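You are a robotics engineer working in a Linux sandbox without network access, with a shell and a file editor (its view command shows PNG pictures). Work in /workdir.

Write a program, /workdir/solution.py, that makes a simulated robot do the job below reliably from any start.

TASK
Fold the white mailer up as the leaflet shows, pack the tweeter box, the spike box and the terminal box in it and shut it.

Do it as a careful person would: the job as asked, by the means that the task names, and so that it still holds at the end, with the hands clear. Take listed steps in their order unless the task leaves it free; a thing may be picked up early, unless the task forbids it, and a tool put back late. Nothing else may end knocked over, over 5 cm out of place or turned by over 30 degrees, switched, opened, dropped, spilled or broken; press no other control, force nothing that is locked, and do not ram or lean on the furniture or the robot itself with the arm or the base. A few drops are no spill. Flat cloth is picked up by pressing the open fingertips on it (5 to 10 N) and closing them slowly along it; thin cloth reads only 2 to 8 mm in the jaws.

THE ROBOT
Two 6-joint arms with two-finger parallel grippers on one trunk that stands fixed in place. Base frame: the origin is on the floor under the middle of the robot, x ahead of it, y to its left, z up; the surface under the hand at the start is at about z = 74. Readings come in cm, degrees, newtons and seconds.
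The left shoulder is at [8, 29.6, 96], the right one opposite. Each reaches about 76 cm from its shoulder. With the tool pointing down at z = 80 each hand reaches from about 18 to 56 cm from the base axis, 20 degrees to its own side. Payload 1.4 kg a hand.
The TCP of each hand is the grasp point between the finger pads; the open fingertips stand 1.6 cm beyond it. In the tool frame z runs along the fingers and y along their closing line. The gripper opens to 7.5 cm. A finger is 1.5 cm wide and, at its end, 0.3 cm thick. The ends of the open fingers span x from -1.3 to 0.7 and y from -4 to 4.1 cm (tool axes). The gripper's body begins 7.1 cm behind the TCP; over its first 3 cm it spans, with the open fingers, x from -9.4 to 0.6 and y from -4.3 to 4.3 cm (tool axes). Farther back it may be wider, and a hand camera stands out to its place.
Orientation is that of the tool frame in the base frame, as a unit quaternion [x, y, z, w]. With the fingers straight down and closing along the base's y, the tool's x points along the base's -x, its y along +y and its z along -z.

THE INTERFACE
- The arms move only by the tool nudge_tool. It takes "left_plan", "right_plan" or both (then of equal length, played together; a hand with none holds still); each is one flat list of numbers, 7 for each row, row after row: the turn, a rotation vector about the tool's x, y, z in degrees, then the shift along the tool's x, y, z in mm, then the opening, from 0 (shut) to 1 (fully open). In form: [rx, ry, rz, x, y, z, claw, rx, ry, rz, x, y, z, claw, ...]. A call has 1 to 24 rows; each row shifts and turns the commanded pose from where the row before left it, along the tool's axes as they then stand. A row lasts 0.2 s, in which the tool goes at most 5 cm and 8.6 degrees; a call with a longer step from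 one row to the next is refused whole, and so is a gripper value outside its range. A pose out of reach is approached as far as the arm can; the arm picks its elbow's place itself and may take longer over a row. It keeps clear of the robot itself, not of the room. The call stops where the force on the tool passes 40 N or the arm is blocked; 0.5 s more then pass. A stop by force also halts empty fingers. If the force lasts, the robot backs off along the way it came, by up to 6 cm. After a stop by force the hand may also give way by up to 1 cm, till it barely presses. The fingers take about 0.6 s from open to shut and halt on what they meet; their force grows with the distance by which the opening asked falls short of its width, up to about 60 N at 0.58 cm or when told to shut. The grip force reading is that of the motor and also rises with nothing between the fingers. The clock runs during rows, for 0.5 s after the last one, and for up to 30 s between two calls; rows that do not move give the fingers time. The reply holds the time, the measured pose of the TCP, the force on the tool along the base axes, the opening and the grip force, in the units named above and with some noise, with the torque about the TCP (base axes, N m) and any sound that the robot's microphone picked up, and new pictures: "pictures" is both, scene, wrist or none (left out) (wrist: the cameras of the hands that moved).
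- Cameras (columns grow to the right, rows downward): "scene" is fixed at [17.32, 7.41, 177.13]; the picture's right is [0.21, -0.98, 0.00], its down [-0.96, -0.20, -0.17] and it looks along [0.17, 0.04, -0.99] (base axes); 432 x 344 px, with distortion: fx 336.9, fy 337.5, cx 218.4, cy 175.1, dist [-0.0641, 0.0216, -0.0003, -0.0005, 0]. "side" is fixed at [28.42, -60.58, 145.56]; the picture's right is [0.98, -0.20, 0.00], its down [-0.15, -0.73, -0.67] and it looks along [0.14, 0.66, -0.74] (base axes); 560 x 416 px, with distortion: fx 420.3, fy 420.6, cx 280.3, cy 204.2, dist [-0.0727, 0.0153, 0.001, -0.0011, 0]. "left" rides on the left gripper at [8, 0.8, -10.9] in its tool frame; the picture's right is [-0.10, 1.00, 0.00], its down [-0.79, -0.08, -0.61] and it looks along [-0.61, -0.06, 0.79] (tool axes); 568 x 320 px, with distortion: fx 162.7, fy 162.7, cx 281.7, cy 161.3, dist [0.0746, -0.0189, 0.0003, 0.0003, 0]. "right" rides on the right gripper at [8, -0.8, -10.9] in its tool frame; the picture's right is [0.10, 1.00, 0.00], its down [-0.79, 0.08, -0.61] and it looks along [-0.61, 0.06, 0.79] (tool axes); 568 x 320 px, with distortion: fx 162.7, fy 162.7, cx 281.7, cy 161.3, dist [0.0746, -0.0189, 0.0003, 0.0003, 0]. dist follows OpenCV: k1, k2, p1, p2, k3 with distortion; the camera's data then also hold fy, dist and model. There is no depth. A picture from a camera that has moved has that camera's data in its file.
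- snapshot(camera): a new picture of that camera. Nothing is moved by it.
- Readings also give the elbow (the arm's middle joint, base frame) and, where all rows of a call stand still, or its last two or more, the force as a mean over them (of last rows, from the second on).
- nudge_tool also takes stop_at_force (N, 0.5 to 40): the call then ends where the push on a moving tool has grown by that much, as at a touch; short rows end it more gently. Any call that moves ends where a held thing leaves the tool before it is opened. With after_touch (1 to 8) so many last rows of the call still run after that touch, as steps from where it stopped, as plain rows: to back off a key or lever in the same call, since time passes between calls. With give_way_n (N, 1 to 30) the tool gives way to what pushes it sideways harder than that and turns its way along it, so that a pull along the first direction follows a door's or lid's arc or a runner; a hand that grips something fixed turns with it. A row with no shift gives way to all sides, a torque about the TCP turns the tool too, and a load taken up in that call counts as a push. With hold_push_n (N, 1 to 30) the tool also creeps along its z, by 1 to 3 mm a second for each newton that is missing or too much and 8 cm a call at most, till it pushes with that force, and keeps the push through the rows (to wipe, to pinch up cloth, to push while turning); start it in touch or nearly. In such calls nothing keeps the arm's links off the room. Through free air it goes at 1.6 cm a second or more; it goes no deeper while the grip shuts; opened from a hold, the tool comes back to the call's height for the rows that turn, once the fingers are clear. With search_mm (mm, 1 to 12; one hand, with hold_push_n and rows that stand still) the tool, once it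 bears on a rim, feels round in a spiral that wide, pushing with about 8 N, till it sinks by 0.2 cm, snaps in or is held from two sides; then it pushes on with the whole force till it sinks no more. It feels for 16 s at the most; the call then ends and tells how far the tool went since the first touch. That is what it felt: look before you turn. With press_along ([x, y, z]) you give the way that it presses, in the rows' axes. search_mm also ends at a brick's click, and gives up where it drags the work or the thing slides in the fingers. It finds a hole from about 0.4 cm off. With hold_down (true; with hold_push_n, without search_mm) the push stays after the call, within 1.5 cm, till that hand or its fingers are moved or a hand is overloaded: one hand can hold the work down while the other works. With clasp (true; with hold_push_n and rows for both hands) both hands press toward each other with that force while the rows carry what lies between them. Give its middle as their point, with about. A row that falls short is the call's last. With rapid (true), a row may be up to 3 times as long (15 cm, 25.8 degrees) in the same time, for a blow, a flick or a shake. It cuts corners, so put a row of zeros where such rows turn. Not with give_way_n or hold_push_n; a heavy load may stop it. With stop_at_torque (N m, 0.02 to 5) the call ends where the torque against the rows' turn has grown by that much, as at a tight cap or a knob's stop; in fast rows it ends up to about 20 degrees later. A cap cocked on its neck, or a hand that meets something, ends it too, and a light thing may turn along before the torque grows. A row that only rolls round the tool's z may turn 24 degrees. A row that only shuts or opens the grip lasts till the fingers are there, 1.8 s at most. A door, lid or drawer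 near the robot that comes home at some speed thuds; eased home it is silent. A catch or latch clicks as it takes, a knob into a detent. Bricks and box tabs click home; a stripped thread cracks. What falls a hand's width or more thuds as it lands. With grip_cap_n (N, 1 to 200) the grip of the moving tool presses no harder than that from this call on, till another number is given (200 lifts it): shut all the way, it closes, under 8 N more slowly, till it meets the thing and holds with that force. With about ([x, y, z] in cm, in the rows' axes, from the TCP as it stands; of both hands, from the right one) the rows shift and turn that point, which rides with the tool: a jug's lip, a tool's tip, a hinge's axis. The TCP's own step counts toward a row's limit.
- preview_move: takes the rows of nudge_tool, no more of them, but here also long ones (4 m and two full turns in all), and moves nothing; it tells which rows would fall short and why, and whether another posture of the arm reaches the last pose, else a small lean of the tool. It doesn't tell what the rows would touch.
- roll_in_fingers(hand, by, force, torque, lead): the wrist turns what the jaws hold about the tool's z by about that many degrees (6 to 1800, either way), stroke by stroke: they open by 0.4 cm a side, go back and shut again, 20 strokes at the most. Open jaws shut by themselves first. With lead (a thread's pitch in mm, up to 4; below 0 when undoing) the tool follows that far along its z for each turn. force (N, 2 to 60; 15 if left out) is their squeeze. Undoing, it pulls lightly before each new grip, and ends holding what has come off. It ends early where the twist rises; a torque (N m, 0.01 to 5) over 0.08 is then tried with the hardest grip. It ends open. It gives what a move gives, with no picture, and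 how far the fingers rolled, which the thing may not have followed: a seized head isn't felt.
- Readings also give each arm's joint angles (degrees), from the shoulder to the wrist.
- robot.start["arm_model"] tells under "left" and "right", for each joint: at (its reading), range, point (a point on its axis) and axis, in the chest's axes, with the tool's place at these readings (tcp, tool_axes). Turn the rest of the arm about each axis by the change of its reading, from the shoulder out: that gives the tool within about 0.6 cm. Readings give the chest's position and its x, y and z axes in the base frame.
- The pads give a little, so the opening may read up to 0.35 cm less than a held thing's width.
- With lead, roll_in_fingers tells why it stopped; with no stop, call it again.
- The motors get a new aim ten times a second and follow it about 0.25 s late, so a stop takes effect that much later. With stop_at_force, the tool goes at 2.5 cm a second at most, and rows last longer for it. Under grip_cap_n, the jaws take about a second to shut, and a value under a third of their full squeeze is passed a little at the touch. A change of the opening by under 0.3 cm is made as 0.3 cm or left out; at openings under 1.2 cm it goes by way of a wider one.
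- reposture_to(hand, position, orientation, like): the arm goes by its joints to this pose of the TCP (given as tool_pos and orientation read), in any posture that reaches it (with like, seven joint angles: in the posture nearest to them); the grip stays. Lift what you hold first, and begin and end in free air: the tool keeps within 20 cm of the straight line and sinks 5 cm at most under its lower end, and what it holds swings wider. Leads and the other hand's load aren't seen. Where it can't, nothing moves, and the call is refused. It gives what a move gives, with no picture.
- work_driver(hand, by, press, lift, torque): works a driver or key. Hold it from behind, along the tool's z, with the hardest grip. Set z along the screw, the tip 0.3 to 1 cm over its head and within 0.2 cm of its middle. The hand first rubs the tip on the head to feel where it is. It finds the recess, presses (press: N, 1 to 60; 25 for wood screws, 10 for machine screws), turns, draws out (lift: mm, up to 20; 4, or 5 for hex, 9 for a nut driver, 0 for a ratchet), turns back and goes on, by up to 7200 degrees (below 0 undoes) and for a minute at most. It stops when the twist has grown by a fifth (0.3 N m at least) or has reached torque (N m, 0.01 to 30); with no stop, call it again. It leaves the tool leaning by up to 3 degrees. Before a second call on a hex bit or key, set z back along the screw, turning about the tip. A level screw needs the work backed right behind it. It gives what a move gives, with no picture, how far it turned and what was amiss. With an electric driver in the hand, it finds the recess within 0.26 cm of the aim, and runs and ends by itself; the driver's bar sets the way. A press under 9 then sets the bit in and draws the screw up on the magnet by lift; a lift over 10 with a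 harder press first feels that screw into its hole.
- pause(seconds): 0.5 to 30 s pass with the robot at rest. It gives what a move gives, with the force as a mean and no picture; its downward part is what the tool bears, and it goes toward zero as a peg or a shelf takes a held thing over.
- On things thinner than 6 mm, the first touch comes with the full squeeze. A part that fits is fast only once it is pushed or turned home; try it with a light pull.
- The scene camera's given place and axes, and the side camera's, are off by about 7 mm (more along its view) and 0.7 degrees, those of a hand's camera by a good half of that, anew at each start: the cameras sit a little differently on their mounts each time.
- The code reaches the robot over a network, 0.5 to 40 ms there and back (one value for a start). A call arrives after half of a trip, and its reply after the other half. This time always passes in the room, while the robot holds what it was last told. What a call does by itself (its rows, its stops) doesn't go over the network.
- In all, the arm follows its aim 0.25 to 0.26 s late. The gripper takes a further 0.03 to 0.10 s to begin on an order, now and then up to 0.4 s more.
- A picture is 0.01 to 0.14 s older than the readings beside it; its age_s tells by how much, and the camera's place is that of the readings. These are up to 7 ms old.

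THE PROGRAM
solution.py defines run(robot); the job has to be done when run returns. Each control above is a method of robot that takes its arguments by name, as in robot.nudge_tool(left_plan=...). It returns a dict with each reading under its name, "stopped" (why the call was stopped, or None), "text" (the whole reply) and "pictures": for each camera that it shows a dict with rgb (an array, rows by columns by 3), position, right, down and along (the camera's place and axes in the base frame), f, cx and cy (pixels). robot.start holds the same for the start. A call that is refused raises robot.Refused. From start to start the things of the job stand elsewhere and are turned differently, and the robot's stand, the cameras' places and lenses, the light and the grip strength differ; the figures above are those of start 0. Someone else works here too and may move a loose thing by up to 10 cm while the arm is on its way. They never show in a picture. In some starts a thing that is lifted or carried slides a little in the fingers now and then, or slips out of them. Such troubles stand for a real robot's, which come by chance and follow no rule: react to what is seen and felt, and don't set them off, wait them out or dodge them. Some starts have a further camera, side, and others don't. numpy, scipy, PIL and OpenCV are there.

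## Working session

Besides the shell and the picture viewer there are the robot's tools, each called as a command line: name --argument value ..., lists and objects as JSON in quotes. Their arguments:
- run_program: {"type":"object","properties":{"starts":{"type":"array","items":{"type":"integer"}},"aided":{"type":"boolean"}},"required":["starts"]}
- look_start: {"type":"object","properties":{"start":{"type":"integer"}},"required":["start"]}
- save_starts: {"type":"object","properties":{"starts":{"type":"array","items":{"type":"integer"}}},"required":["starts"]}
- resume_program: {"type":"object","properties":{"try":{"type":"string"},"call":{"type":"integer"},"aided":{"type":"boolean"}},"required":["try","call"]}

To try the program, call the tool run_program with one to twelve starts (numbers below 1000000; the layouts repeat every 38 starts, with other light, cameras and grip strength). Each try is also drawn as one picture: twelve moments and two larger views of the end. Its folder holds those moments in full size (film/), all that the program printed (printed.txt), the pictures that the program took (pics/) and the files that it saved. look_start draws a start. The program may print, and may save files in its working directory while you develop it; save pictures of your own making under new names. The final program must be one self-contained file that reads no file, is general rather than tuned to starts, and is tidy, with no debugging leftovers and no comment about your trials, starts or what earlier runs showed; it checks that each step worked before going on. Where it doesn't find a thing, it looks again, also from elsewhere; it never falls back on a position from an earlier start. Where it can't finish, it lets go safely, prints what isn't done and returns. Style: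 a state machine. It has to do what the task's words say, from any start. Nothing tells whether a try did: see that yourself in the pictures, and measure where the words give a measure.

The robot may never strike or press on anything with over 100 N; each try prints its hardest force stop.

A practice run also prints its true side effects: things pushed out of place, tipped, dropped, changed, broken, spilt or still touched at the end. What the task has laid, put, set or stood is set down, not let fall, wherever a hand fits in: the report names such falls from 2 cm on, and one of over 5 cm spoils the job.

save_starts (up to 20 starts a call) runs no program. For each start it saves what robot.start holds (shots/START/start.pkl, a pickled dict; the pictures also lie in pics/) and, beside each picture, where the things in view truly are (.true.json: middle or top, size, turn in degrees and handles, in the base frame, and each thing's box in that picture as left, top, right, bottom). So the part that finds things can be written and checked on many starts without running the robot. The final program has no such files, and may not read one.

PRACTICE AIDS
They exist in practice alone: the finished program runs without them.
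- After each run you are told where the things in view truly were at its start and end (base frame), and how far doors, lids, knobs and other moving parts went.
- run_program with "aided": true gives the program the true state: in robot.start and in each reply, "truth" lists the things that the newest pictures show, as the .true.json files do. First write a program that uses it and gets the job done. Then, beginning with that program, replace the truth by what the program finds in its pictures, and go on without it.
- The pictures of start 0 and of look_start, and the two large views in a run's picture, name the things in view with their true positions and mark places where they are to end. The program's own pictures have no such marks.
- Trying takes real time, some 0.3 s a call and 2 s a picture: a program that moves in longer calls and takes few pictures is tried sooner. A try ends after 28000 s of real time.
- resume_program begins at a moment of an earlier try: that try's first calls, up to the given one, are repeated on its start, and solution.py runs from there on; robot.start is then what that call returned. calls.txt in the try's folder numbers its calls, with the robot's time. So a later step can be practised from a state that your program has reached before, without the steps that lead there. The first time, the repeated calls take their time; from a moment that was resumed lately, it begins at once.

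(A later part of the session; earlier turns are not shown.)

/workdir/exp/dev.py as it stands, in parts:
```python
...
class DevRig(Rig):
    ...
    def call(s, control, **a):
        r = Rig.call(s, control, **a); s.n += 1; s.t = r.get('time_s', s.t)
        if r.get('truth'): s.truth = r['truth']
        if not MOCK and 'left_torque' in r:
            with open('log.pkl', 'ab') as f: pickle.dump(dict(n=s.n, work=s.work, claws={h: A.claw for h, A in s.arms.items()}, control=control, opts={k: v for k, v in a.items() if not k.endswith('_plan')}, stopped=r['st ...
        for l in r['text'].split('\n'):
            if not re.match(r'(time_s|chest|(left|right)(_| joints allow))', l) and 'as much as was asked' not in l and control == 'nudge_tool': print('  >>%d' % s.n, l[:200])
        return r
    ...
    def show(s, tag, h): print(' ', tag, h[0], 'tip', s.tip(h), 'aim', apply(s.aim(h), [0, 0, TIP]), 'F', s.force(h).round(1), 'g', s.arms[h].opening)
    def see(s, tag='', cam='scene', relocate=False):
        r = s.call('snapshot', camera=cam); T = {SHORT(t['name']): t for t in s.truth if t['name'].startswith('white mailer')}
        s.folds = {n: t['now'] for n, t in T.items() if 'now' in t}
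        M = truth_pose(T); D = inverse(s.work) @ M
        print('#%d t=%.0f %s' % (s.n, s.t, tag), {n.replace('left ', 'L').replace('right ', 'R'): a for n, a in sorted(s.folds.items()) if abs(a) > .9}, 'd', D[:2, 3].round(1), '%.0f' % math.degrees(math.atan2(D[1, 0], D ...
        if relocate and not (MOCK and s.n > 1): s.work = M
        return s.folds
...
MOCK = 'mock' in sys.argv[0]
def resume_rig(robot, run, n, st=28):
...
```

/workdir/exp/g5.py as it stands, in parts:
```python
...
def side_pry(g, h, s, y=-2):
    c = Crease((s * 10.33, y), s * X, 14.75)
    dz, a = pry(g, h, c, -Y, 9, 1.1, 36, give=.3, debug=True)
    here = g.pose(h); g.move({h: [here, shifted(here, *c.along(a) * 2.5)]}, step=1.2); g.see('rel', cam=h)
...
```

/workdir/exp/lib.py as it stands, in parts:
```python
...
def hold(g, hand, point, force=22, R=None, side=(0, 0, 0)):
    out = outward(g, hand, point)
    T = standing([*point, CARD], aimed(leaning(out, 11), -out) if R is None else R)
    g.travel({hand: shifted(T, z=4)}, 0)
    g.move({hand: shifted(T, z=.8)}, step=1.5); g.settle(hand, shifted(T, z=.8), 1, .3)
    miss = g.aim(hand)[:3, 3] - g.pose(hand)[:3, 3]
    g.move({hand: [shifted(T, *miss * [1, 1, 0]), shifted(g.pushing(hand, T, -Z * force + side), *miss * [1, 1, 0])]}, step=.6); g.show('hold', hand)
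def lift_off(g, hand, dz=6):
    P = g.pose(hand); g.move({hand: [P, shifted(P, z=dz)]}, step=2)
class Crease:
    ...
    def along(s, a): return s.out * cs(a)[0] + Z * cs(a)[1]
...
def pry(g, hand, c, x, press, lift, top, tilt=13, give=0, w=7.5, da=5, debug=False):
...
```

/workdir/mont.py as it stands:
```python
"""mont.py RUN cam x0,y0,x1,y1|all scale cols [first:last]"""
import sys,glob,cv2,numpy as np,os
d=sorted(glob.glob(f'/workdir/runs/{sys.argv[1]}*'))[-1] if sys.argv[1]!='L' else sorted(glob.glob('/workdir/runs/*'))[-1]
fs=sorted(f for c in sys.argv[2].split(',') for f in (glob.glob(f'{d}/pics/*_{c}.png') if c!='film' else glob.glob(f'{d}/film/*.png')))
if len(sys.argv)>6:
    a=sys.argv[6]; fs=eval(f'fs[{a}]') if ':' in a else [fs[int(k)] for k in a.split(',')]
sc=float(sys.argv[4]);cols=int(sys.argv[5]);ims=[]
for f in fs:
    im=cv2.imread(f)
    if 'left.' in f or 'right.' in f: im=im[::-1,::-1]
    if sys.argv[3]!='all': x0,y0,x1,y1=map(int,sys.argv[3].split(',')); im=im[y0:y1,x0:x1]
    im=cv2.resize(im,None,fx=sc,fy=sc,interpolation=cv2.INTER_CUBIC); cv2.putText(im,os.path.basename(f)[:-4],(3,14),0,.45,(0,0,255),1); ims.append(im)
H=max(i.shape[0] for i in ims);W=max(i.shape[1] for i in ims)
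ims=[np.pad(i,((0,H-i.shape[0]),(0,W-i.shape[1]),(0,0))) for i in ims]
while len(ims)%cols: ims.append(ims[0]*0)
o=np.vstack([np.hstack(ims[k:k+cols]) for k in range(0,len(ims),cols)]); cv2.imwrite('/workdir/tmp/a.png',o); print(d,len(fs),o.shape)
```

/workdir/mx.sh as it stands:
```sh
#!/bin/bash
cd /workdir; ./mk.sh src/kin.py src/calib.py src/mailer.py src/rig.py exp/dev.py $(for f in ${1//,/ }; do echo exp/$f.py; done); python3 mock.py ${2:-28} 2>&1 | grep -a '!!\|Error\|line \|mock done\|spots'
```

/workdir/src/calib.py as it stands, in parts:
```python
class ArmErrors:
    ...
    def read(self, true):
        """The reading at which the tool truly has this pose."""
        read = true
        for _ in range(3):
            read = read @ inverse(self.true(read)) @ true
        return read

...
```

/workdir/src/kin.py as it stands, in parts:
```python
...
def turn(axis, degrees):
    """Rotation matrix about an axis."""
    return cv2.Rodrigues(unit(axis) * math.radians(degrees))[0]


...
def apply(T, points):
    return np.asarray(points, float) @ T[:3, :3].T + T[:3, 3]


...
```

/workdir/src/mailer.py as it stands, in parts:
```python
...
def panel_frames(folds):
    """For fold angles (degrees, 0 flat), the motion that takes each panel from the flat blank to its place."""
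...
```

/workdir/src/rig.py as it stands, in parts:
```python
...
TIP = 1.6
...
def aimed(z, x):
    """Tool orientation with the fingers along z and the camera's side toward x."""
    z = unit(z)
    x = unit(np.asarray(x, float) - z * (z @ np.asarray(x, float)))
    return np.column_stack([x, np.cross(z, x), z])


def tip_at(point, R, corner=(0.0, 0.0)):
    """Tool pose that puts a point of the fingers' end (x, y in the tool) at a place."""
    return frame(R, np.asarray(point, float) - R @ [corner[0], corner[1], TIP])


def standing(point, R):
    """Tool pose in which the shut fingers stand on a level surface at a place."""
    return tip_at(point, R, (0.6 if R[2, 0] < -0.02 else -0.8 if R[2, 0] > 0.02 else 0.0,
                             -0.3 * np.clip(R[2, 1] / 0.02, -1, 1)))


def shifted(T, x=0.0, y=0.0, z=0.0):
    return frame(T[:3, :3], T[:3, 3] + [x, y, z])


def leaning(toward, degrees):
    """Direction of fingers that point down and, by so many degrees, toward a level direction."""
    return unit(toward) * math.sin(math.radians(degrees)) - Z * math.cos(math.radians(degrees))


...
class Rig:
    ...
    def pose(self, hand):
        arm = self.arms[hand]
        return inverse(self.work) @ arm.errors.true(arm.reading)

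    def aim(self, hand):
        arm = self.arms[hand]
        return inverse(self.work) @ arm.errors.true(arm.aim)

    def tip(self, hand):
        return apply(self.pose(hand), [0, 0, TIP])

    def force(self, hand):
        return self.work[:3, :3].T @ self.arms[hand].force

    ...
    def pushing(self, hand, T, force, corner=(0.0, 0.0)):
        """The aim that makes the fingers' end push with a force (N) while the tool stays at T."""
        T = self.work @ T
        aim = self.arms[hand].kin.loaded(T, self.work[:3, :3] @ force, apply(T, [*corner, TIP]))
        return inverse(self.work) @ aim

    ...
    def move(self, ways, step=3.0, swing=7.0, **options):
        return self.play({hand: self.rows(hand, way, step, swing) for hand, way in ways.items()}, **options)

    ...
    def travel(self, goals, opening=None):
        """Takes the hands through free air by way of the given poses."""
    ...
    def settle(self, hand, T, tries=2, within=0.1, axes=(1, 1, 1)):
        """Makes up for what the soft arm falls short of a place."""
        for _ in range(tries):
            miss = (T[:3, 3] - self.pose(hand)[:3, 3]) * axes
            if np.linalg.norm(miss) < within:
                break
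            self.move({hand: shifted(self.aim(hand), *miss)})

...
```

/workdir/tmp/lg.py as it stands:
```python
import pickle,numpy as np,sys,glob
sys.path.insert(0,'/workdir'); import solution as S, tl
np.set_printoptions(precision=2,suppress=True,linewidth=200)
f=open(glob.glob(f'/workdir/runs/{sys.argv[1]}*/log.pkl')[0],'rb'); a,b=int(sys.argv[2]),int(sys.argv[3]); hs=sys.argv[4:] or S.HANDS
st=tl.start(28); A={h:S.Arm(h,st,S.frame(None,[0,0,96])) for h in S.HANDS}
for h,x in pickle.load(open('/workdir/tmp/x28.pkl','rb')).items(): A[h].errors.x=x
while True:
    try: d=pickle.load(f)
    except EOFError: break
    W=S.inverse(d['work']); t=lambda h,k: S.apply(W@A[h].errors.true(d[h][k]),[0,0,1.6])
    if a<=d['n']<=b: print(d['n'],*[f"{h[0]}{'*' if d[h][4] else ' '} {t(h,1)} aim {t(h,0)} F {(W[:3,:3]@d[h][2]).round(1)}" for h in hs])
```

resume_program --try "046_start28" --call 101 --aided true

```text
start 28: the program ran to its end; ended at 216 s after 41 calls; force stops 1, the hardest at 41 N; side effects: mailer is still touched; picture: runs/047_start28/film.png
truly, at the start (base frame, cm): white mailer middle [35.5, 1.8, 74.1], turned -90.0 degrees; tweeter box middle [50.2, 34.7, 74.9], turned 11.0 degrees; white mailer inside top [35.9, 1.8, 74.3], turned -90.0 degrees; spike box middle [58.6, -23.6, 74.8], turned 80.0 degrees; terminal box middle [41.7, -29.9, 74.8], turned 43.0 degrees; white mailer left outer wall middle [35.4, 15.8, 74.1], turned to -0.0 degrees (shut 90.0, open 0.0); white mailer left front ear middle [26.0, 14.4, 74.1], turned to -0.0 degrees (shut 90.0, open 0.0); white mailer left wall top middle [35.4, 19.8, 74.1], turned to 0.0 degrees (shut 90.0, open 0.0); red lead middle [36.4, -63.0, 74.3]; white mailer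 front wall middle [25.9, 1.8, 74.1], turned to -0.0 degrees (shut 90.0, open 0.0); white mailer left back ear middle [44.8, 14.5, 74.1], turned to 0.0 degrees (shut 90.0, open 0.0); white mailer left inner wall middle [35.4, 23.7, 74.1], turned to 0.0 degrees (shut 90.0, open 0.0); white mailer back wall middle [45.0, 1.8, 74.1], turned to -0.0 degrees (shut 90.0, open 0.0); red plug middle [48.8, -60.6, 74.7], turned -90.0 degrees; red plug middle [48.8, -65.4, 74.7], turned -90.0 degrees; white mailer right front ear middle [26.1, -10.9, 74.1], turned to -0.0 degrees (shut 90.0, open 0.0)
truly, at the end (base frame, cm): white mailer middle [35.1, -4.9, 74.1], turned -88.0 degrees; tweeter box middle [50.2, 34.7, 74.9], turned 11.0 degrees; white mailer inside top [35.5, -4.9, 74.3], turned -88.0 degrees; spike box middle [58.6, -23.6, 74.8], turned 80.0 degrees; terminal box middle [38.8, -34.3, 74.8], turned 76.0 degrees; white mailer front wall middle [28.1, -5.1, 77.6], turned to 72.0 degrees (shut 90.0, open 0.0); white mailer right front ear middle [28.3, -17.7, 77.4], turned to -4.3 degrees (shut 90.0, open 0.0); white mailer right outer wall middle [35.5, -18.9, 74.2], turned to 0.0 degrees (shut 90.0, open 0.0); white mailer back wall middle [42.5, -4.7, 77.5], turned to 67.3 degrees (shut 90.0, open 0.0); white mailer left inner wall middle [34.5, 17.0, 74.7], turned to -1.7 degrees (shut 90.0, open 0.0); white mailer left wall top middle [34.6, 13.1, 74.2], turned to 9.0 degrees (shut 90.0, open 0.0); white mailer left back ear middle [39.7, 5.4, 78.4], turned to 86.4 degrees (shut 90.0, open 0.0); white mailer left outer wall middle [34.8, 9.1, 74.1], turned to -0.0 degrees (shut 90.0, open 0.0); white mailer left front ear middle [30.4, 5.2, 78.3], turned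 to 85.1 degrees (shut 90.0, open 0.0); white mailer left lid wing middle [46.0, 7.4, 86.0], turned to 0.1 degrees (shut 90.0, open 0.0); white mailer right back ear middle [43.2, -17.2, 77.2], turned to -10.3 degrees (shut 90.0, open 0.0)
truly, parts that move: white mailer left outer wall turns from 90 (shut) to 0 (open) degrees: -0 at the start, -0 to 7.6 on the way, -0 at the end; white mailer left front ear turns from 90 (shut) to 0 (open) degrees: -0 at the start, -4.3 to 150 on the way, 85.1 at the end; white mailer left wall top turns from 90 (shut) to 0 (open) degrees: 0 at the start, -0.2 to 28 on the way, 9 at the end; white mailer front wall turns from 90 (shut) to 0 (open) degrees: -0 at the start, -0 to 90.6 on the way, 72 at the end; white mailer left back ear turns from 90 (shut) to 0 (open) degrees: 0 at the start, -10.4 to 152.5 on the way, 86.4 at the end; white mailer left inner wall turns from 90 (shut) to 0 (open) degrees: 0 at the start, -1.7 to 14.9 on the way, -1.7 at the end; white mailer back wall turns from 90 (shut) to 0 (open) degrees: -0 at the start, -0 to 80.9 on the way, 67.3 at the end; white mailer right front ear turns from 90 (shut) to 0 (open) degrees: -0 at the start, -4.3 to -0 on the way, -4.3 at the end
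at 41 N
  >>122 stops so far: 1, the hardest at 41 N
  >>123 stops so far: 1, the hardest at 41 N
  >>124 stops so far: 1, the hardest at 41 N
  in [1.79 0.1  0.  ] [-4.7  -0.04  1.2 ]
  >>125 stops so far: 1, the hardest at 41 N
#126 t=207 angle -0.2 r 13.42 [-5.11 -0.43  0.  ] {'back': 67.2, 'front': 72.0, 'Lback ear': 86.5, 'Lfront ear': 85.2, 'Rback ear': -10.3, 'Rfront ear': -4.3} d [ 2.9 -0.2] 1 
  >>127 stops so far: 1, the hardest at 41 N
#128 t=208 angle 4.8 r 13.10 [-4.79  1.16  0.  ] {'back': 67.2, 'front': 72.0, 'Lback ear': 86.4, 'Lfront ear': 85.1, 'Linner': 2.2, 'Louter': 2.2, 'Ltop': 2.4, 'Rback ear': -10.3, 'Rfront ear': -4.3} d [ 3.3 -0.3] 1 
  >>129 stops so far: 1, the hardest at 41 N
#130 t=209 angle 9.6 r 12.91 [-4.99  1.07 -0.5 ] {'back': 67.2, 'front': 72.0, 'Lback ear': 86.4, 'Lfront ear': 85.1, 'Linner': 5.5, 'Louter': 3.0, 'Ltop': 5.7, 'Rback ear': -10.3, 'Rfront ear': -4.3} d [ 3.4 -0.3] 1 
  >>131 stops so far: 1, the hardest at 41 N
#132 t=210 angle 15.8 r 12.75 [-5.2   0.27 -1.5 ] {'back': 67.3, 'front': 72.0, 'Lback ear': 86.4, 'Lfront ear': 85.1, 'Linner': 9.4, 'Louter': 4.5, 'Ltop': 9.6, 'Rback ear': -10.3, 'Rfront ear': -4.3} d [ 3.5 -0.3] 1 
  >>133 stops so far: 1, the hardest at 41 N
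#134 t=211 angle 21.7 r 12.65 [-5.7   0.07 -0.1 ] {'back': 67.3, 'front': 72.0, 'Lback ear': 86.4, 'Lfront ear': 85.1, 'Linner': 13.0, 'Louter': 6.0, 'Ltop': 13.4, 'Rback ear': -10.3, 'Rfront ear': -4.3} d [ 3.5 -0.3] 1 
  >>135 stops so far: 1, the hardest at 41 N
#136 t=212 angle 26.9 r 12.51 [-4.8   0.06  0.2 ] {'back': 67.3, 'front': 72.0, 'Lback ear': 86.4, 'Lfront ear': 85.1, 'Linner': 14.9, 'Louter': 7.3, 'Ltop': 17.7, 'Rback ear': -10.3, 'Rfront ear': -4.3} d [ 3.5 -0.3] 1 
  >>137 stops so far: 1, the hardest at 41 N
#138 t=213 angle 33.3 r 12.23 [-3.3   0.24  0.1 ] {'back': 67.3, 'front': 72.0, 'Lback ear': 86.4, 'Lfront ear': 85.1, 'Linner': 14.9, 'Louter': 7.6, 'Ltop': 28.0, 'Rback ear': -10.3, 'Rfront ear': -4.3} d [ 3.5 -0.3] 1 
  >>139 stops so far: 1, the hardest at 41 N
#140 t=214 angle 42.5 r 11.43 [-0.49  0.61 -0.9 ] {'back': 67.3, 'front': 72.0, 'Lback ear': 86.4, 'Lfront ear': 85.1, 'Linner': -1.7, 'Ltop': 9.0, 'Rback ear': -10.3, 'Rfront ear': -4.3} d [ 3.5 -0.2] 1 
  pried 42.5 r 11.43 [-0.49  0.61 -0.9 ]
  >>141 stops so far: 1, the hardest at 41 N
#142 t=216 rel {'back': 67.3, 'front': 72.0, 'Lback ear': 86.4, 'Lfront ear': 85.1, 'Linner': -1.7, 'Ltop': 9.0, 'Rback ear': -10.3, 'Rfront ear': -4.3} d [ 3.5 -0.2] 1
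```

```bash
cd /workdir; sed -i "s/if not re.match(r'(time_s|chest|/if not re.match(r'(time_s|stops so|chest|/" exp/dev.py
cat > exp/g6.py <<'EOF'
def roll_pose(s, y, folds, tilt, w, d=4.8, off=0., lean=0):
    F = panel_frames(dict(zip(('right outer', 'right top', 'right inner'), folds)))['right inner']
    p = apply(F, [18.31 + d, y, -off]) * [s, 1, 1]
    R = turn(X, lean) @ aimed(leaning(-s * X, tilt), -Y); corner = (0, -np.sign(R[:, 1] @ X) * s * w / 2)
    return tip_at(p, R, corner), F[:3, 2] * [s, 1, 1], corner, p
def side(g, h, s, dz=0, y=-2.5, debug=True):
    keys = np.array([(2, 8, 0, 50, 0, 1), (12, 20, 8, 56, 0, 1.2), (35, 25, 12, 60, 0, 1.2), (60, 26, 12, 52, 1.5, 1.2), (80, 27, 13, 35, 5, 1.3), (93, 30, 15, 22, 7.5, 2), (94, 50, 22, 10, 7.5, 2.5), (94, 70, 30, 0, 7.5, 2.5), (93, 85, 45, 0, 5.3, 2.5), (92, 90, 65, 0, 3.4, 3), (91, 90, 80, 0, 2.2, 3)])
    S = roll_pose(s, y, (1.5, 0, 0), 50, 0, 9)[0]
    g.travel({h: shifted(S, z=4)}, 0); g.move({h: shifted(S, z=.3)}, step=1.5); g.settle(h, shifted(S, z=dz), 2, .15)
    g.move({h: shifted(g.aim(h), x=-s * 3.3)}, step=1); g.see('under %s' % g.tip(h), cam=h)
    for k0, k1 in zip(keys, keys[1:]):
        way = []
        for k in (.5 * (k0 + k1), k1):
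            T, n, corner, p = roll_pose(s, y, k[:3], k[3], k[4], off=.15); way.append((g.pushing(h, shifted(T, z=dz), n * k[5], corner), k[4]))
        g.move({h: way}, step=1.5)
        if debug: g.see('%s want %s is %s F %s' % (k1[:3], p[::2], apply(g.pose(h), [*corner, TIP])[::2], g.force(h)), cam='side' if k1[0] > 91 else h)
    T = tip_at([s * 10, y, 2.7 + dz], aimed(-Z, -Y)); g.move({h: [(T, 0)] * 4}); g.show('squeeze', h); g.see(cam=h)
    g.move({h: [4.5] * 3}); g.see('open', cam=h)
def run(robot):
    g = resume_rig(robot, '047', 142); g.see(relocate=not MOCK)
    lift_off(g, 'right', 3); hold(g, 'right', (6, 0), 20, aimed(leaning(-X, 20), X))
    side(g, 'left', -1)
EOF
./mx.sh lib,g6
```

```text
mock done 20 calls 24.599999999999994
```

resume_program --try "047_start28" --call 142 --aided true

```text
start 28: the program ran to its end; ended at 243 s after 35 calls; force stops 2, the hardest at 41 N; side effects: mailer is still touched; mailer left inner is still touched; picture: runs/048_start28/film.png
truly, at the start (base frame, cm): white mailer middle [35.5, 1.8, 74.1], turned -90.0 degrees; tweeter box middle [50.2, 34.7, 74.9], turned 11.0 degrees; white mailer inside top [35.9, 1.8, 74.3], turned -90.0 degrees; spike box middle [58.6, -23.6, 74.8], turned 80.0 degrees; terminal box middle [41.7, -29.9, 74.8], turned 43.0 degrees; white mailer left outer wall middle [35.4, 15.8, 74.1], turned to -0.0 degrees (shut 90.0, open 0.0); white mailer left front ear middle [26.0, 14.4, 74.1], turned to -0.0 degrees (shut 90.0, open 0.0); white mailer left wall top middle [35.4, 19.8, 74.1], turned to 0.0 degrees (shut 90.0, open 0.0); red lead middle [36.4, -63.0, 74.3]; white mailer front wall middle [25.9, 1.8, 74.1], turned to -0.0 degrees (shut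 90.0, open 0.0); white mailer left back ear middle [44.8, 14.5, 74.1], turned to 0.0 degrees (shut 90.0, open 0.0); white mailer left inner wall middle [35.4, 23.7, 74.1], turned to 0.0 degrees (shut 90.0, open 0.0); white mailer back wall middle [45.0, 1.8, 74.1], turned to -0.0 degrees (shut 90.0, open 0.0); red plug middle [48.8, -60.6, 74.7], turned -90.0 degrees; red plug middle [48.8, -65.4, 74.7], turned -90.0 degrees; white mailer right front ear middle [26.1, -10.9, 74.1], turned to -0.0 degrees (shut 90.0, open 0.0)
truly, at the end (base frame, cm): white mailer middle [36.2, -14.4, 74.1], turned -84.0 degrees; tweeter box middle [50.2, 34.7, 74.9], turned 11.0 degrees; white mailer inside top [36.6, -14.4, 74.3], turned -84.0 degrees; spike box middle [58.6, -23.6, 74.8], turned 80.0 degrees; terminal box middle [40.8, -43.3, 74.8], turned 88.0 degrees; white mailer left wall top middle [34.7, 0.7, 80.0], turned to 43.9 degrees (shut 90.0, open 0.0); white mailer front wall middle [29.3, -15.1, 77.6], turned to 72.0 degrees (shut 90.0, open 0.0); white mailer left outer wall middle [35.0, -1.7, 76.9], turned to 48.4 degrees (shut 90.0, open 0.0); white mailer left front ear middle [30.8, -4.7, 78.3], turned to 84.8 degrees (shut 90.0, open 0.0); white mailer left inner wall middle [34.8, 0.2, 83.8], turned to 6.0 degrees (shut 90.0, open 0.0); white mailer back wall middle [43.5, -13.7, 77.6], turned to 68.4 degrees (shut 90.0, open 0.0); white mailer left back ear middle [40.0, -3.8, 78.4], turned to 86.2 degrees (shut 90.0, open 0.0); white mailer lid middle [47.2, -13.3, 86.1], turned to -3.4 degrees (shut 90.0, open 0.0); white mailer right front ear middle [30.4, -27.7, 77.4], turned to -4.3 degrees (shut 90.0, open 0.0); white mailer right outer wall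 middle [37.6, -28.3, 74.1], turned to 0.0 degrees (shut 90.0, open 0.0); white mailer right back ear middle [45.1, -26.2, 77.2], turned to -10.3 degrees (shut 90.0, open 0.0)
truly, parts that move: white mailer left outer wall turns from 90 (shut) to 0 (open) degrees: -0 at the start, -0 to 53.4 on the way, 48.4 at the end; white mailer left front ear turns from 90 (shut) to 0 (open) degrees: -0 at the start, -0 to 85.7 on the way, 84.8 at the end; white mailer left wall top turns from 90 (shut) to 0 (open) degrees: 0 at the start, -0.2 to 57.1 on the way, 43.9 at the end; white mailer front wall turns from 90 (shut) to 0 (open) degrees: -0 at the start, -0 to 72 on the way, 72 at the end; white mailer left back ear turns from 90 (shut) to 0 (open) degrees: 0 at the start, -10.3 to 152.5 on the way, 86.2 at the end; white mailer left inner wall turns from 90 (shut) to 0 (open) degrees: 0 at the start, -1.7 to 14.9 on the way, 6 at the end; white mailer back wall turns from 90 (shut) to 0 (open) degrees: -0 at the start, -0 to 80.9 on the way, 68.4 at the end; white mailer right front ear turns from 90 (shut) to 0 (open) degrees: -0 at the start, -4.3 to -0 on the way, -4.3 at the end
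3, 'Rfront ear': -4.3} d [1.4 0.2] 1 
#159 t=233 [60. 26. 12.] want [-13.66  11.95] is [-13.74  11.31] F [-1.18  0.93 -1.6 ] {'back': 68.1, 'front': 72.0, 'Lback ear': 86.3, 'Lfront ear': 85.0, 'Linner': 9.5, 'Louter': 42.2, 'Ltop': 27.6, 'Rback ear': -10.3, 'Rfront ear': -4.3} d [3.3 0.3] 2 
#161 t=234 [80. 27. 13.] want [-9.26 12.3 ] is [-9.43 11.6 ] F [-0.64 -1.58 -0.5 ] {'back': 68.2, 'front': 72.0, 'Lback ear': 86.2, 'Lfront ear': 84.9, 'Linner': 7.2, 'Louter': 49.4, 'Ltop': 23.4, 'Rback ear': -10.3, 'Rfront ear': -4.3} d [7.  0.6] 3 
#163 t=235 [93. 30. 15.] want [-6.21 11.45] is [-6.59 10.74] F [-2.52 -0.64  1.  ] {'back': 68.3, 'front': 72.0, 'Lback ear': 86.2, 'Lfront ear': 84.9, 'Linner': 6.8, 'Louter': 53.4, 'Ltop': 23.2, 'lid': -3.4, 'Rfront ear': -4.3} d [8.8 0.9] 4 
#165 t=236 [94. 50. 22.] want [-4.69  9.28] is [-5.29  8.88] F [-2.46 -2.24  2.1 ] {'back': 68.3, 'front': 72.0, 'Lback ear': 86.2, 'Lfront ear': 84.9, 'Linner': 12.8, 'Louter': 51.6, 'Ltop': 35.5, 'lid': -3.4, 'Rfront ear': -4.3} d [9.3 0.9] 4 
#167 t=237 [94. 70. 30.] want [-4.44  6.75] is [-5.84  6.04] F [-3.63 -1.01  2.2 ] {'back': 68.3, 'front': 72.0, 'Lback ear': 86.2, 'Lfront ear': 84.8, 'Linner': 12.1, 'Louter': 44.8, 'Ltop': 57.1, 'lid': -3.4, 'Rfront ear': -4.3} d [9.5 0.9] 4 
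#169 t=238 [93. 85. 45.] want [-5.55  4.41] is [-6.94  3.72] F [-1.6  -0.16  1.4 ] {'back': 68.4, 'front': 72.0, 'Lback ear': 86.2, 'Lfront ear': 84.8, 'Linner': 9.5, 'Louter': 48.3, 'Ltop': 54.8, 'lid': -3.4, 'Rfront ear': -4.3} d [9.6 0.9] 4 
#171 t=239 [92. 90. 65.] want [-7.24  3.12] is [-9.34  2.44] F [-0.99  0.22  1.3 ] {'back': 68.4, 'front': 72.0, 'Lback ear': 86.2, 'Lfront ear': 84.8, 'Linner': 6.0, 'Louter': 43.3, 'Ltop': 46.2, 'lid': -3.4, 'Rfront ear': -4.3} d [9.6 0.9] 4 
#173 t=240 [91. 90. 80.] want [-8.48  2.74] is [-10.52   2.23] F [ 0.28 -0.91  1.1 ] {'back': 68.4, 'front': 72.0, 'Lback ear': 86.2, 'Lfront ear': 84.8, 'Linner': 6.2, 'Louter': 42.3, 'Ltop': 44.1, 'lid': -3.4, 'Rback ear': -10.3, 'Rfront ear': -4.3} d [9.6 0.9] 4 
  squeeze l tip [-10.63  -2.64   1.92] aim [-10.   -2.5   2.7] F [-0.3  0.5 -0.2] g 0.0
#175 t=241  {'back': 68.4, 'front': 72.0, 'Lback ear': 86.2, 'Lfront ear': 84.8, 'Linner': 6.0, 'Louter': 45.2, 'Ltop': 43.6, 'lid': -3.4, 'Rfront ear': -4.3} d [9.6 0.9] 4 
#177 t=243 open {'back': 68.4, 'front': 72.0, 'Lback ear': 86.2, 'Lfront ear': 84.8, 'Linner': 6.0, 'Louter': 48.4, 'Ltop': 43.9, 'lid': -3.4, 'Rback ear': -10.3, 'Rfront ear': -4.3} d [9.6 0.9] 4
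```

```bash
cd /workdir; head -c 1800 runs/048*/printed.txt; python3 tmp/lg.py 048 143 152; python3 tmp/lg.py 047 117 122;  python3 tmp/lg.py 046 84 88; python3 mont.py L film 60,20,400,260 1.3 4
```

```text
#143 t=36  {'back': 67.3, 'front': 72.0, 'Lback ear': 86.4, 'Lfront ear': 85.1, 'Linner': -1.7, 'Ltop': 9.0, 'Rback ear': -10.3, 'Rfront ear': -4.3} d [ 3.5 -0.2] 1 
  hold r tip [ 6.05 -0.72  0.55] aim [ 9.38 -5.21 -3.09] F [ 0.  -2.3 22.5] g 0.0
  >>152 stopped in row 4 (left hand): the force on the tool passed its limit at 40 N (the readings are from after the stop); the commanded pose is now the measured one
#153 t=228 under [-24.7   -2.15   0.53] {'back': 67.3, 'front': 72.0, 'Linner': 1.1, 'Ltop': 12.3, 'Rback ear': -10.3, 'Rfront ear': -4.3} d [0.1 0.1] 0 
#155 t=230 [12. 20.  8.] want [-21.92   4.88] is [-21.98   4.27] F [-1.17  1.23 -1.8 ] {'back': 67.5, 'front': 72.0, 'Lback ear': 86.3, 'Lfront ear': 85.0, 'Linner': 4.9, 'Louter': 7.7, 'Ltop': 19.4, 'Rback ear': -10.3, 'Rfront ear': -4.3} d [1.3 0.2] 1 
#157 t=231 [35. 25. 12.] want [-18.42   9.4 ] is [-18.66   8.75] F [-1.87  1.15 -0.7 ] {'back': 67.6, 'front': 72.0, 'Lback ear': 86.3, 'Lfront ear': 85.0, 'Linner': 10.2, 'Louter': 23.4, 'Ltop': 29.1, 'Rback ear': -10.3, 'Rfront ear': -4.3} d [1.4 0.2] 1 
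#159 t=233 [60. 26. 12.] want [-13.66  11.95] is [-13.74  11.31] F [-1.18  0.93 -1.6 ] {'back': 68.1, 'front': 72.0, 'Lback ear': 86.3, 'Lfront ear': 85.0, 'Linner': 9.5, 'Louter': 42.2, 'Ltop': 27.6, 'Rback ear': -10.3, 'Rfront ear': -4.3} d [3.3 0.3] 2 
#161 t=234 [80. 27. 13.] want [-9.26 12.3 ] is [-9.43 11.6 ] F [-0.64 -1.58 -0.5 ] {'back': 68.2, 'front': 72.0, 'Lback ear': 86.2, 'Lfront ear': 84.9, 'Linner': 7.2, 'Louter': 49.4, 'Ltop': 23.4, 'Rback ear': -10.3, 'Rfront ear': -4.3} d [7.  0.6] 3 
#163 t=235 [93. 30. 15.] want [-6.21 11.45] is [-6.59 10.74] F [-2.52 -0.64  1.  ] {'back': 68.3, 'front': 72.0, 'Lback ear': 86.2, 'Lfront ear': 84.9, 'Linner': 6.8, 'Louter': 53.4, 'Ltop': 23.2, 'lid': -3.4, 144 l  [-18.61   0.88   9.78] aim [-18.66   0.95  10.24] F [ 0.3  1.2 -0.1] r* [ 3.78 -2.67  2.44] aim [ 3.97 -3.14  3.61] F [ 1.1 -0.7 -0.3]
145 l  [-18.6    0.88   9.79] aim [-18.66   0.95  10.24] F [ 0.6  1.2 -0.8] r* [5.03 0.08 4.71] aim [ 5.44 -0.    4.51] F [-1.5  1.7  0. ]
146 l  [-18.61   0.89   9.79] aim [-18.66   0.95  10.24] F [ 1.1  0.6 -0.7] r* [4.75 0.7  2.19] aim [ 5.44 -0.    1.31] F [-0.4 -0.2  0.5]
147 l  [-18.61   0.89   9.79] aim [-18.66   0.95  10.24] F [ 0.2 -0.5 -0.4] r* [5.37 0.1  1.43] aim [ 6.08 -0.63  0.44] F [-0.  -0.1  0.8]
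148 l  [-18.62   0.89   9.8 ] aim [-18.66   0.95  10.24] F [ 0.8  1.  -0.4] r* [ 6.05 -0.72  0.55] aim [ 9.38 -5.21 -3.09] F [ 0.  -2.3 22.5]
149 l* [-27.35  -2.52   4.58] aim [-27.31  -2.5    4.44] F [0.3 0.3 0.4] r  [ 6.03 -0.72  0.55] aim [ 9.38 -5.21 -3.09] F [ 1.9 -1.5 23.4]
150 l* [-27.36  -2.66   0.88] aim [-27.31  -2.5    0.74] F [ 0.9 -2.   0.2] r  [ 6.03 -0.72  0.55] aim [ 9.38 -5.21 -3.09] F [ 1.3 -1.9 22.8]
151 l* [-27.37  -2.59   0.41] aim [-27.27  -2.35   0.29] F [0.5 0.2 0.4] r  [ 6.03 -0.72  0.55] aim [ 9.38 -5.21 -3.09] F [ 1.4 -1.4 22. ]
152 l* [-24.7   -2.15   0.53] aim [-23.97  -2.35   0.29] F [ 0.1 -0.3  0.8] r  [ 5.81 -0.6   0.79] aim [ 9.38 -5.21 -3.09] F [-0.2 -0.7 -0.2]
117 l  [-23.5   -0.52   7.81] aim [-23.71   0.     8.07] F [-0.  -0.5 -0.9] r* [ 6.65 -2.86  1.3 ] aim [ 4.44 -0.    4.51] F [-1.2  1.3 -0.6]
118 l  [-23.5   -0.51   7.81] aim [-23.71   0.     8.07] F [ 0.   0.1 -0.9] r* [ 6.52 -2.56  0.62] aim [ 4.44 -0.    1.31] F [ 4.3 -4.3 18.6]
119 l  [-23.5   -0.51   7.81] aim [-23.71   0.     8.07] F [ 0.1 -0.8  0.1] r* [ 6.3  -2.49  0.6 ] aim [2.34 2.57 2.  ] F [ 5.5 -5.2 13.7]
120 l  [-23.5   -0.47   7.8 ] aim [-23.71   0.     8.07] F [-0.  -0.3  0.2] r* [ 7.05 -3.66  0.68] aim [ 3.6  -0.46 -4.59] F [ 0.8 -1.   1.8]
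121 l* [-22.64   0.08   5.42] aim [-22.63   0.     4.89] F [-0.  -0.1  1.1] r  [ 7.02 -3.59  0.63] aim [ 7.05 -3.66  0.68] F [ 1.9 -0.2  4.2]
122 l* [-22.74   0.21   2.24] aim [-22.63  -0.     1.89] F [ 0.4 -0.9  0. ] r  [ 7.02 -3.59  0.63] aim [ 7.05 -3.66  0.68] F [ 1.5 -0.8  4. ]
84 l  [-17.76  -6.08  10.12] aim [-17.74  -6.    10.15] F [-0.3  1.2 -0.1] r* [3.2  0.45 5.67] aim [ 3.44 -0.    4.51] F [-0.1 -1.4  1.3]
85 l  [-17.76  -6.08  10.12] aim [-17.74  -6.    10.15] F [-0.1  0.1 -0.3] r* [3.14 0.53 2.55] aim [ 3.44 -0.    1.31] F [-0.7  0.6  0. ]
86 l  [-17.76  -6.08  10.12] aim [-17.74  -6.    10.15] F [ 0.6  0.2 -0.2] r* [3.53 0.05 1.3 ] aim [ 3.73 -0.51  0.06] F [-0.3  0.3  0.6]
87 l  [-17.77  -6.09  10.12] aim [-17.74  -6.    10.15] F [0.1 1.5 0.1] r* [ 4.27 -0.91  0.54] aim [ 6.99 -4.19 -3.07] F [ 0.3 -0.1 13.1]
/workdir/runs/048_start28 12 (936, 1768, 3)
```

View /workdir/tmp/a.png

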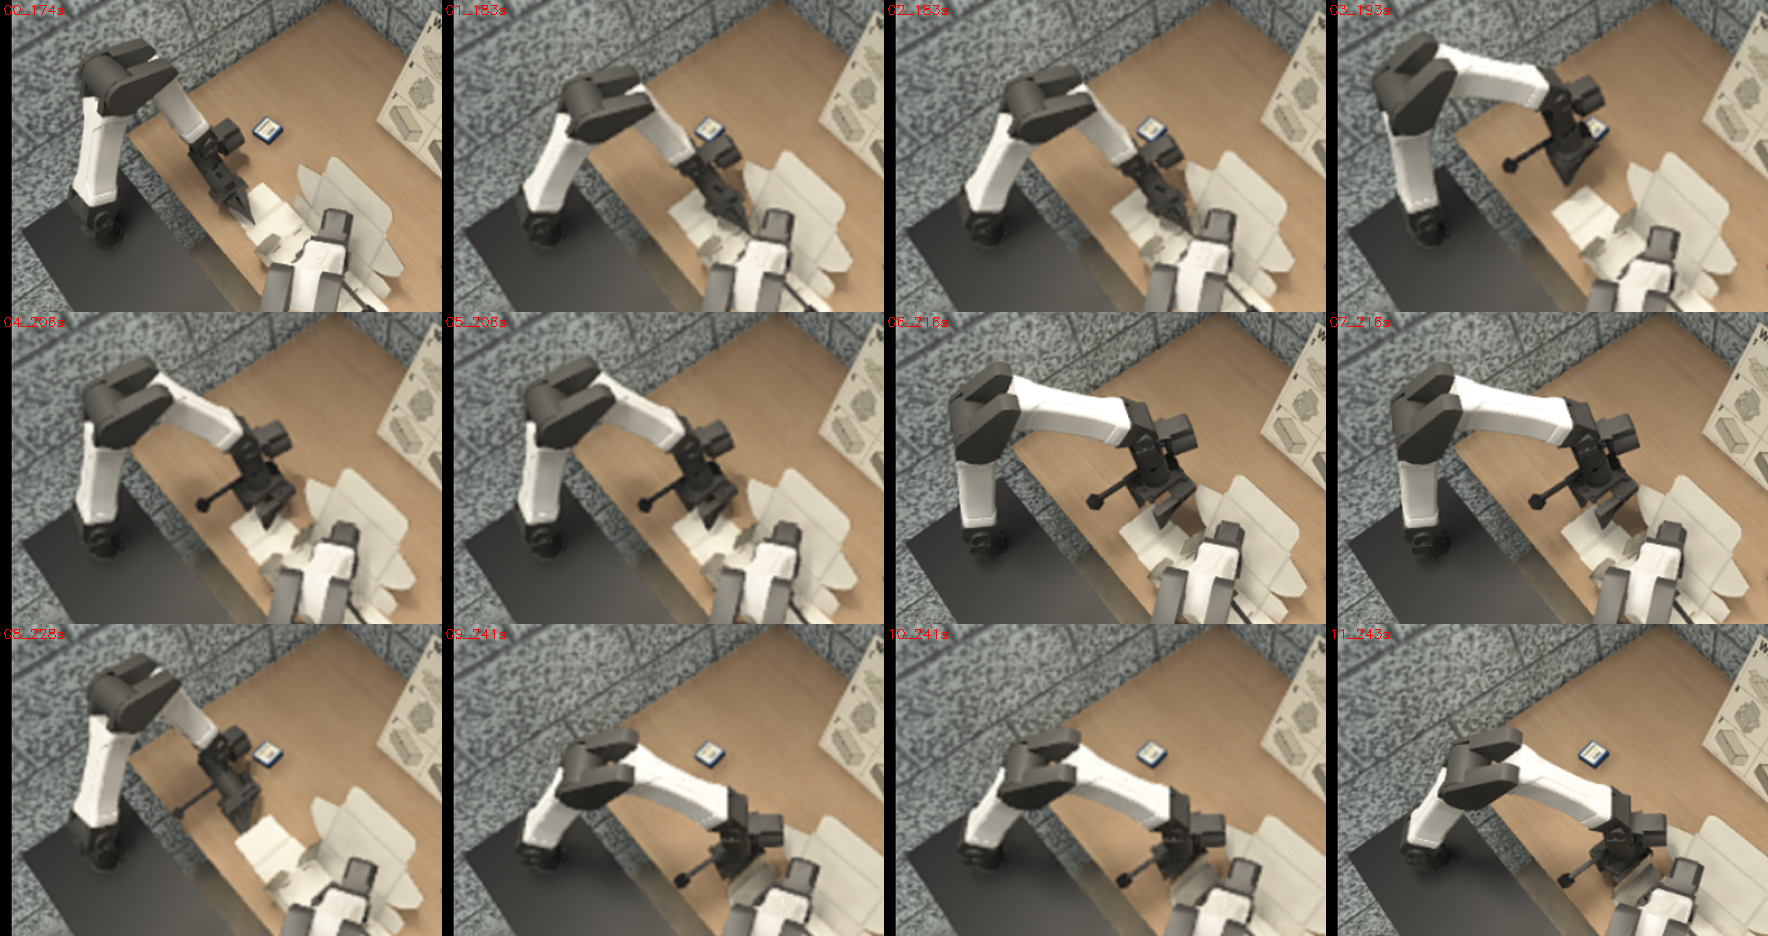

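```bash
cd /workdir; python3 - <<'EOF'
s=open('exp/g6.py').read()
a=s.index("    keys = "); b=s.index("    for k0, k1")
s=s[:a]+"""    keys = np.array([(0, 8, 0, 50, 0, 1, 6.2), (6, 28, 10, 56, 0, 1.2, 5.8), (30, 30, 12, 60, 0, 1.2, 4.8), (60, 30, 12, 50, 1.5, 1.2, 4.8), (80, 30, 13, 33, 5, 1.3, 4.8), (93, 32, 15, 22, 7.5, 2, 4.8), (94, 50, 22, 10, 7.5, 2.5, 4.8), (94, 70, 30, 0, 7.5, 2.5, 4.8), (93, 85, 45, 0, 5.3, 2.5, 4.8), (92, 90, 65, 0, 3.4, 3, 4.8), (91, 90, 80, 0, 2.2, 3, 4.8)])
    S = roll_pose(s, y, (0, 8, 0), 50, 0, 9)[0]
    g.travel({h: shifted(S, z=3)}, 0); g.move({h: shifted(S, z=.3)}, step=1.5); g.settle(h, shifted(S, z=dz), 1, .2)
    g.move({h: shifted(g.aim(h), x=-s * 2.8)}, step=1); g.see('under %s' % g.tip(h), cam=h)
"""+s[b:]
s=s.replace("k[3], k[4], off=.15)","k[3], k[4], k[6], off=0)")
a=s.index("def run")
s=s[:a]+"""def side_pry(g, h, s, y=0):
    c = Crease((s * 17.3, y), s * X, 7.9)
    dz, a = pry(g, h, c, -Y, 9, 1.9, 55, give=.2)
    g.see('pried', cam=h)
    here = g.pose(h); g.move({h: [here, shifted(here, *c.along(a) * 2)]}, step=1.2); g.see('rel', cam=h)
    return dz
def run(robot):
    g = resume_rig(robot, '047', 115)
    g.travel({'left': standing([-24, 0, 8], aimed(leaning(X, 13), -Y))})
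    lift_off(g, 'right', 3); hold(g, 'right', (6, 0), 25, aimed(leaning(-X, 20), X), side=-X * 3)
    dz = side_pry(g, 'left', -1)
    side(g, 'left', -1, dz)
"""
open('exp/g6.py','w').write(s)
EOF
grep -n "" runs/047*/calls.txt | sed -n 12,18p | cut -c1-150; ./mx.sh lib,g6
```

```text
12:12 24.4 s nudge_tool
13:13 26.2 s nudge_tool
14:14 26.2 s snapshot
15:15 27.9 s nudge_tool
16:16 29.4 s nudge_tool
17:17 31.8 s nudge_tool
18:18 33.0 s nudge_tool
mock done 26 calls 37.39999999999999
```

resume_program --try "047_start28" --call 115 --aided true

```text
start 28: the program ran to its end; ended at 231 s after 43 calls; force stops 0; side effects: mailer is still touched; mailer left inner is still touched; picture: runs/049_start28/film.png
truly, at the start (base frame, cm): white mailer middle [35.5, 1.8, 74.1], turned -90.0 degrees; tweeter box middle [50.2, 34.7, 74.9], turned 11.0 degrees; white mailer inside top [35.9, 1.8, 74.3], turned -90.0 degrees; spike box middle [58.6, -23.6, 74.8], turned 80.0 degrees; terminal box middle [41.7, -29.9, 74.8], turned 43.0 degrees; white mailer left outer wall middle [35.4, 15.8, 74.1], turned to -0.0 degrees (shut 90.0, open 0.0); white mailer left front ear middle [26.0, 14.4, 74.1], turned to -0.0 degrees (shut 90.0, open 0.0); white mailer left wall top middle [35.4, 19.8, 74.1], turned to 0.0 degrees (shut 90.0, open 0.0); red lead middle [36.4, -63.0, 74.3]; white mailer front wall middle [25.9, 1.8, 74.1], turned to -0.0 degrees (shut 90.0, open 0.0); white mailer left back ear middle [44.8, 14.5, 74.1], turned to 0.0 degrees (shut 90.0, open 0.0); white mailer left inner wall middle [35.4, 23.7, 74.1], turned to 0.0 degrees (shut 90.0, open 0.0); white mailer back wall middle [45.0, 1.8, 74.1], turned to -0.0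 degrees (shut 90.0, open 0.0); red plug middle [48.8, -60.6, 74.7], turned -90.0 degrees; red plug middle [48.8, -65.4, 74.7], turned -90.0 degrees; white mailer right front ear middle [26.1, -10.9, 74.1], turned to -0.0 degrees (shut 90.0, open 0.0)
truly, at the end (base frame, cm): white mailer middle [35.1, -1.4, 74.1], turned -88.0 degrees; tweeter box middle [50.2, 34.7, 74.9], turned 11.0 degrees; white mailer inside top [35.5, -1.4, 74.3], turned -88.0 degrees; spike box middle [58.6, -23.6, 74.8], turned 80.0 degrees; terminal box middle [38.7, -32.1, 74.8], turned 68.0 degrees; white mailer left wall top middle [34.8, 9.0, 81.8], turned to 12.7 degrees (shut 90.0, open 0.0); white mailer left inner wall middle [34.9, 6.0, 80.1], turned to 112.6 degrees (shut 90.0, open 0.0); white mailer left front ear middle [30.4, 8.5, 78.3], turned to 89.2 degrees (shut 90.0, open 0.0); white mailer left outer wall middle [34.8, 9.0, 77.8], turned to 88.9 degrees (shut 90.0, open 0.0); white mailer left back ear middle [39.6, 8.8, 78.4], turned to 89.0 degrees (shut 90.0, open 0.0); white mailer right outer wall middle [35.6, -15.4, 74.2], turned to 0.0 degrees (shut 90.0, open 0.0); white mailer right front ear middle [28.4, -14.2, 77.4], turned to -4.3 degrees (shut 90.0, open 0.0); white mailer front wall middle [28.1, -1.6, 77.6], turned to 72.6 degrees (shut 90.0, open 0.0); white mailer back wall middle [42.5, -1.2, 77.5], turned to 66.9 degrees (shut 90.0, open 0.0); white mailer right back ear middle [43.2, -13.7, 77.2], turned to -10.3 degrees (shut 90.0, open 0.0); white mailer right wall top middle [35.7, -19.4, 74.2], turned to 0.0 degrees (shut 90.0, open 0.0)
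truly, parts that move: white mailer left outer wall turns from 90 (shut) to 0 (open) degrees: -0 at the start, -0.1 to 90.4 on the way, 88.9 at the end; white mailer left front ear turns from 90 (shut) to 0 (open) degrees: -0 at the start, -0 to 94.6 on the way, 89.2 at the end; white mailer left wall top turns from 90 (shut) to 0 (open) degrees: 0 at the start, -1.4 to 18.4 on the way, 12.7 at the end; white mailer front wall turns from 90 (shut) to 0 (open) degrees: -0 at the start, -0 to 72.6 on the way, 72.6 at the end; white mailer left back ear turns from 90 (shut) to 0 (open) degrees: 0 at the start, -10.3 to 152.5 on the way, 89 at the end; white mailer left inner wall turns from 90 (shut) to 0 (open) degrees: 0 at the start, -0.1 to 125.9 on the way, 112.6 at the end; white mailer back wall turns from 90 (shut) to 0 (open) degrees: -0 at the start, -0 to 80.9 on the way, 66.9 at the end; white mailer right front ear turns from 90 (shut) to 0 (open) degrees: -0 at the start, -4.3 to -0 on the way, -4.3 at the end
, 'Louter': 49.8, 'Ltop': 11.2, 'Rback ear': -10.3, 'Rfront ear': -4.3} d [ 0.1 -0.2] 1 
#142 t=222 [80. 30. 13.] want [-8.88 12.09] is [-8.75 11.81] F [-0.09  0.6  -0.3 ] {'back': 66.6, 'front': 72.0, 'Lback ear': 86.9, 'Lfront ear': 85.6, 'Linner': 56.9, 'Louter': 66.8, 'Ltop': 12.1, 'Rback ear': -10.3, 'Rfront ear': -4.3} d [ 0.1 -0.2] 1 
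#144 t=223 [93. 32. 15.] want [-5.98 11.2 ] is [-5.6  11.33] F [-0.51 -0.39  1.5 ] {'back': 66.6, 'front': 72.0, 'Lback ear': 86.9, 'Lfront ear': 87.1, 'Linner': 54.1, 'Louter': 83.5, 'Ltop': 10.7, 'Rback ear': -10.3, 'Rfront ear': -4.3} d [ 0.1 -0.2] 1 
#146 t=224 [94. 50. 22.] want [-4.65  9.14] is [-4.53  8.95] F [-0.52 -1.19  1.6 ] {'back': 66.6, 'front': 72.0, 'Lback ear': 87.1, 'Lfront ear': 87.6, 'Linner': 73.9, 'Louter': 84.8, 'Ltop': 12.8, 'Rback ear': -10.3, 'Rfront ear': -4.3} d [ 0.1 -0.2] 1 
#148 t=225 [94. 70. 30.] want [-4.47  6.6 ] is [-4.81  6.35] F [-1.12 -1.19  1.9 ] {'back': 66.6, 'front': 72.0, 'Lback ear': 87.0, 'Lfront ear': 87.2, 'Linner': 100.6, 'Louter': 83.7, 'Ltop': 11.3, 'Rback ear': -10.3, 'Rfront ear': -4.3} d [ 0.1 -0.2] 1 
#150 t=226 [93. 85. 45.] want [-5.66  4.3 ] is [-5.46  5.57] F [ 0.91  0.49 10.5 ] {'back': 66.8, 'front': 72.2, 'Lback ear': 94.2, 'Lfront ear': 94.6, 'Linner': 110.7, 'Louter': 89.7, 'Ltop': 6.4, 'Rback ear': -10.3, 'Rfront ear': -4.3} d [ 0.1 -0.2] 1 
#152 t=227 [92. 90. 65.] want [-7.38  3.06] is [-6.83  5.48] F [ 0.19 -0.5  10.3 ] {'back': 66.8, 'front': 72.3, 'Lback ear': 89.7, 'Lfront ear': 89.7, 'Linner': 124.7, 'Louter': 90.1, 'Ltop': 2.2, 'Rback ear': -10.3, 'Rfront ear': -4.3} d [ 0.1 -0.2] 1 
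#154 t=228 [91. 90. 80.] want [-8.62  2.72] is [-7.83  5.28] F [ 0.91  0.89 15.8 ] {'back': 66.8, 'front': 72.4, 'Lback ear': 89.7, 'Lfront ear': 89.7, 'Linner': 122.1, 'Louter': 90.1, 'Ltop': 11.9, 'Rback ear': -10.3, 'Rfront ear': -4.3} d [ 0.1 -0.2] 1 
  squeeze l tip [-8.92 -2.55  5.28] aim [-10.    -2.5    2.64] F [-1.6 -1.3 14.6] g 2.72
#156 t=229  {'back': 66.9, 'front': 72.5, 'Lback ear': 89.5, 'Lfront ear': 89.5, 'Linner': 118.1, 'Louter': 89.8, 'Ltop': 18.4, 'Rback ear': -10.3, 'Rfront ear': -4.3} d [ 0.1 -0.2] 1 
  >>157 left hand out of reach, approached as far as the arm can: row 1 (row 1: the arm can't take that pose from this posture; short by 0.0 cm and 3.0 degrees)
#158 t=231 open {'back': 66.9, 'front': 72.6, 'Lback ear': 89.0, 'Lfront ear': 89.2, 'Linner': 112.6, 'Louter': 88.9, 'Ltop': 12.7, 'Rback ear': -10.3, 'Rfront ear': -4.3} d [ 0.1 -0.2] 1
```

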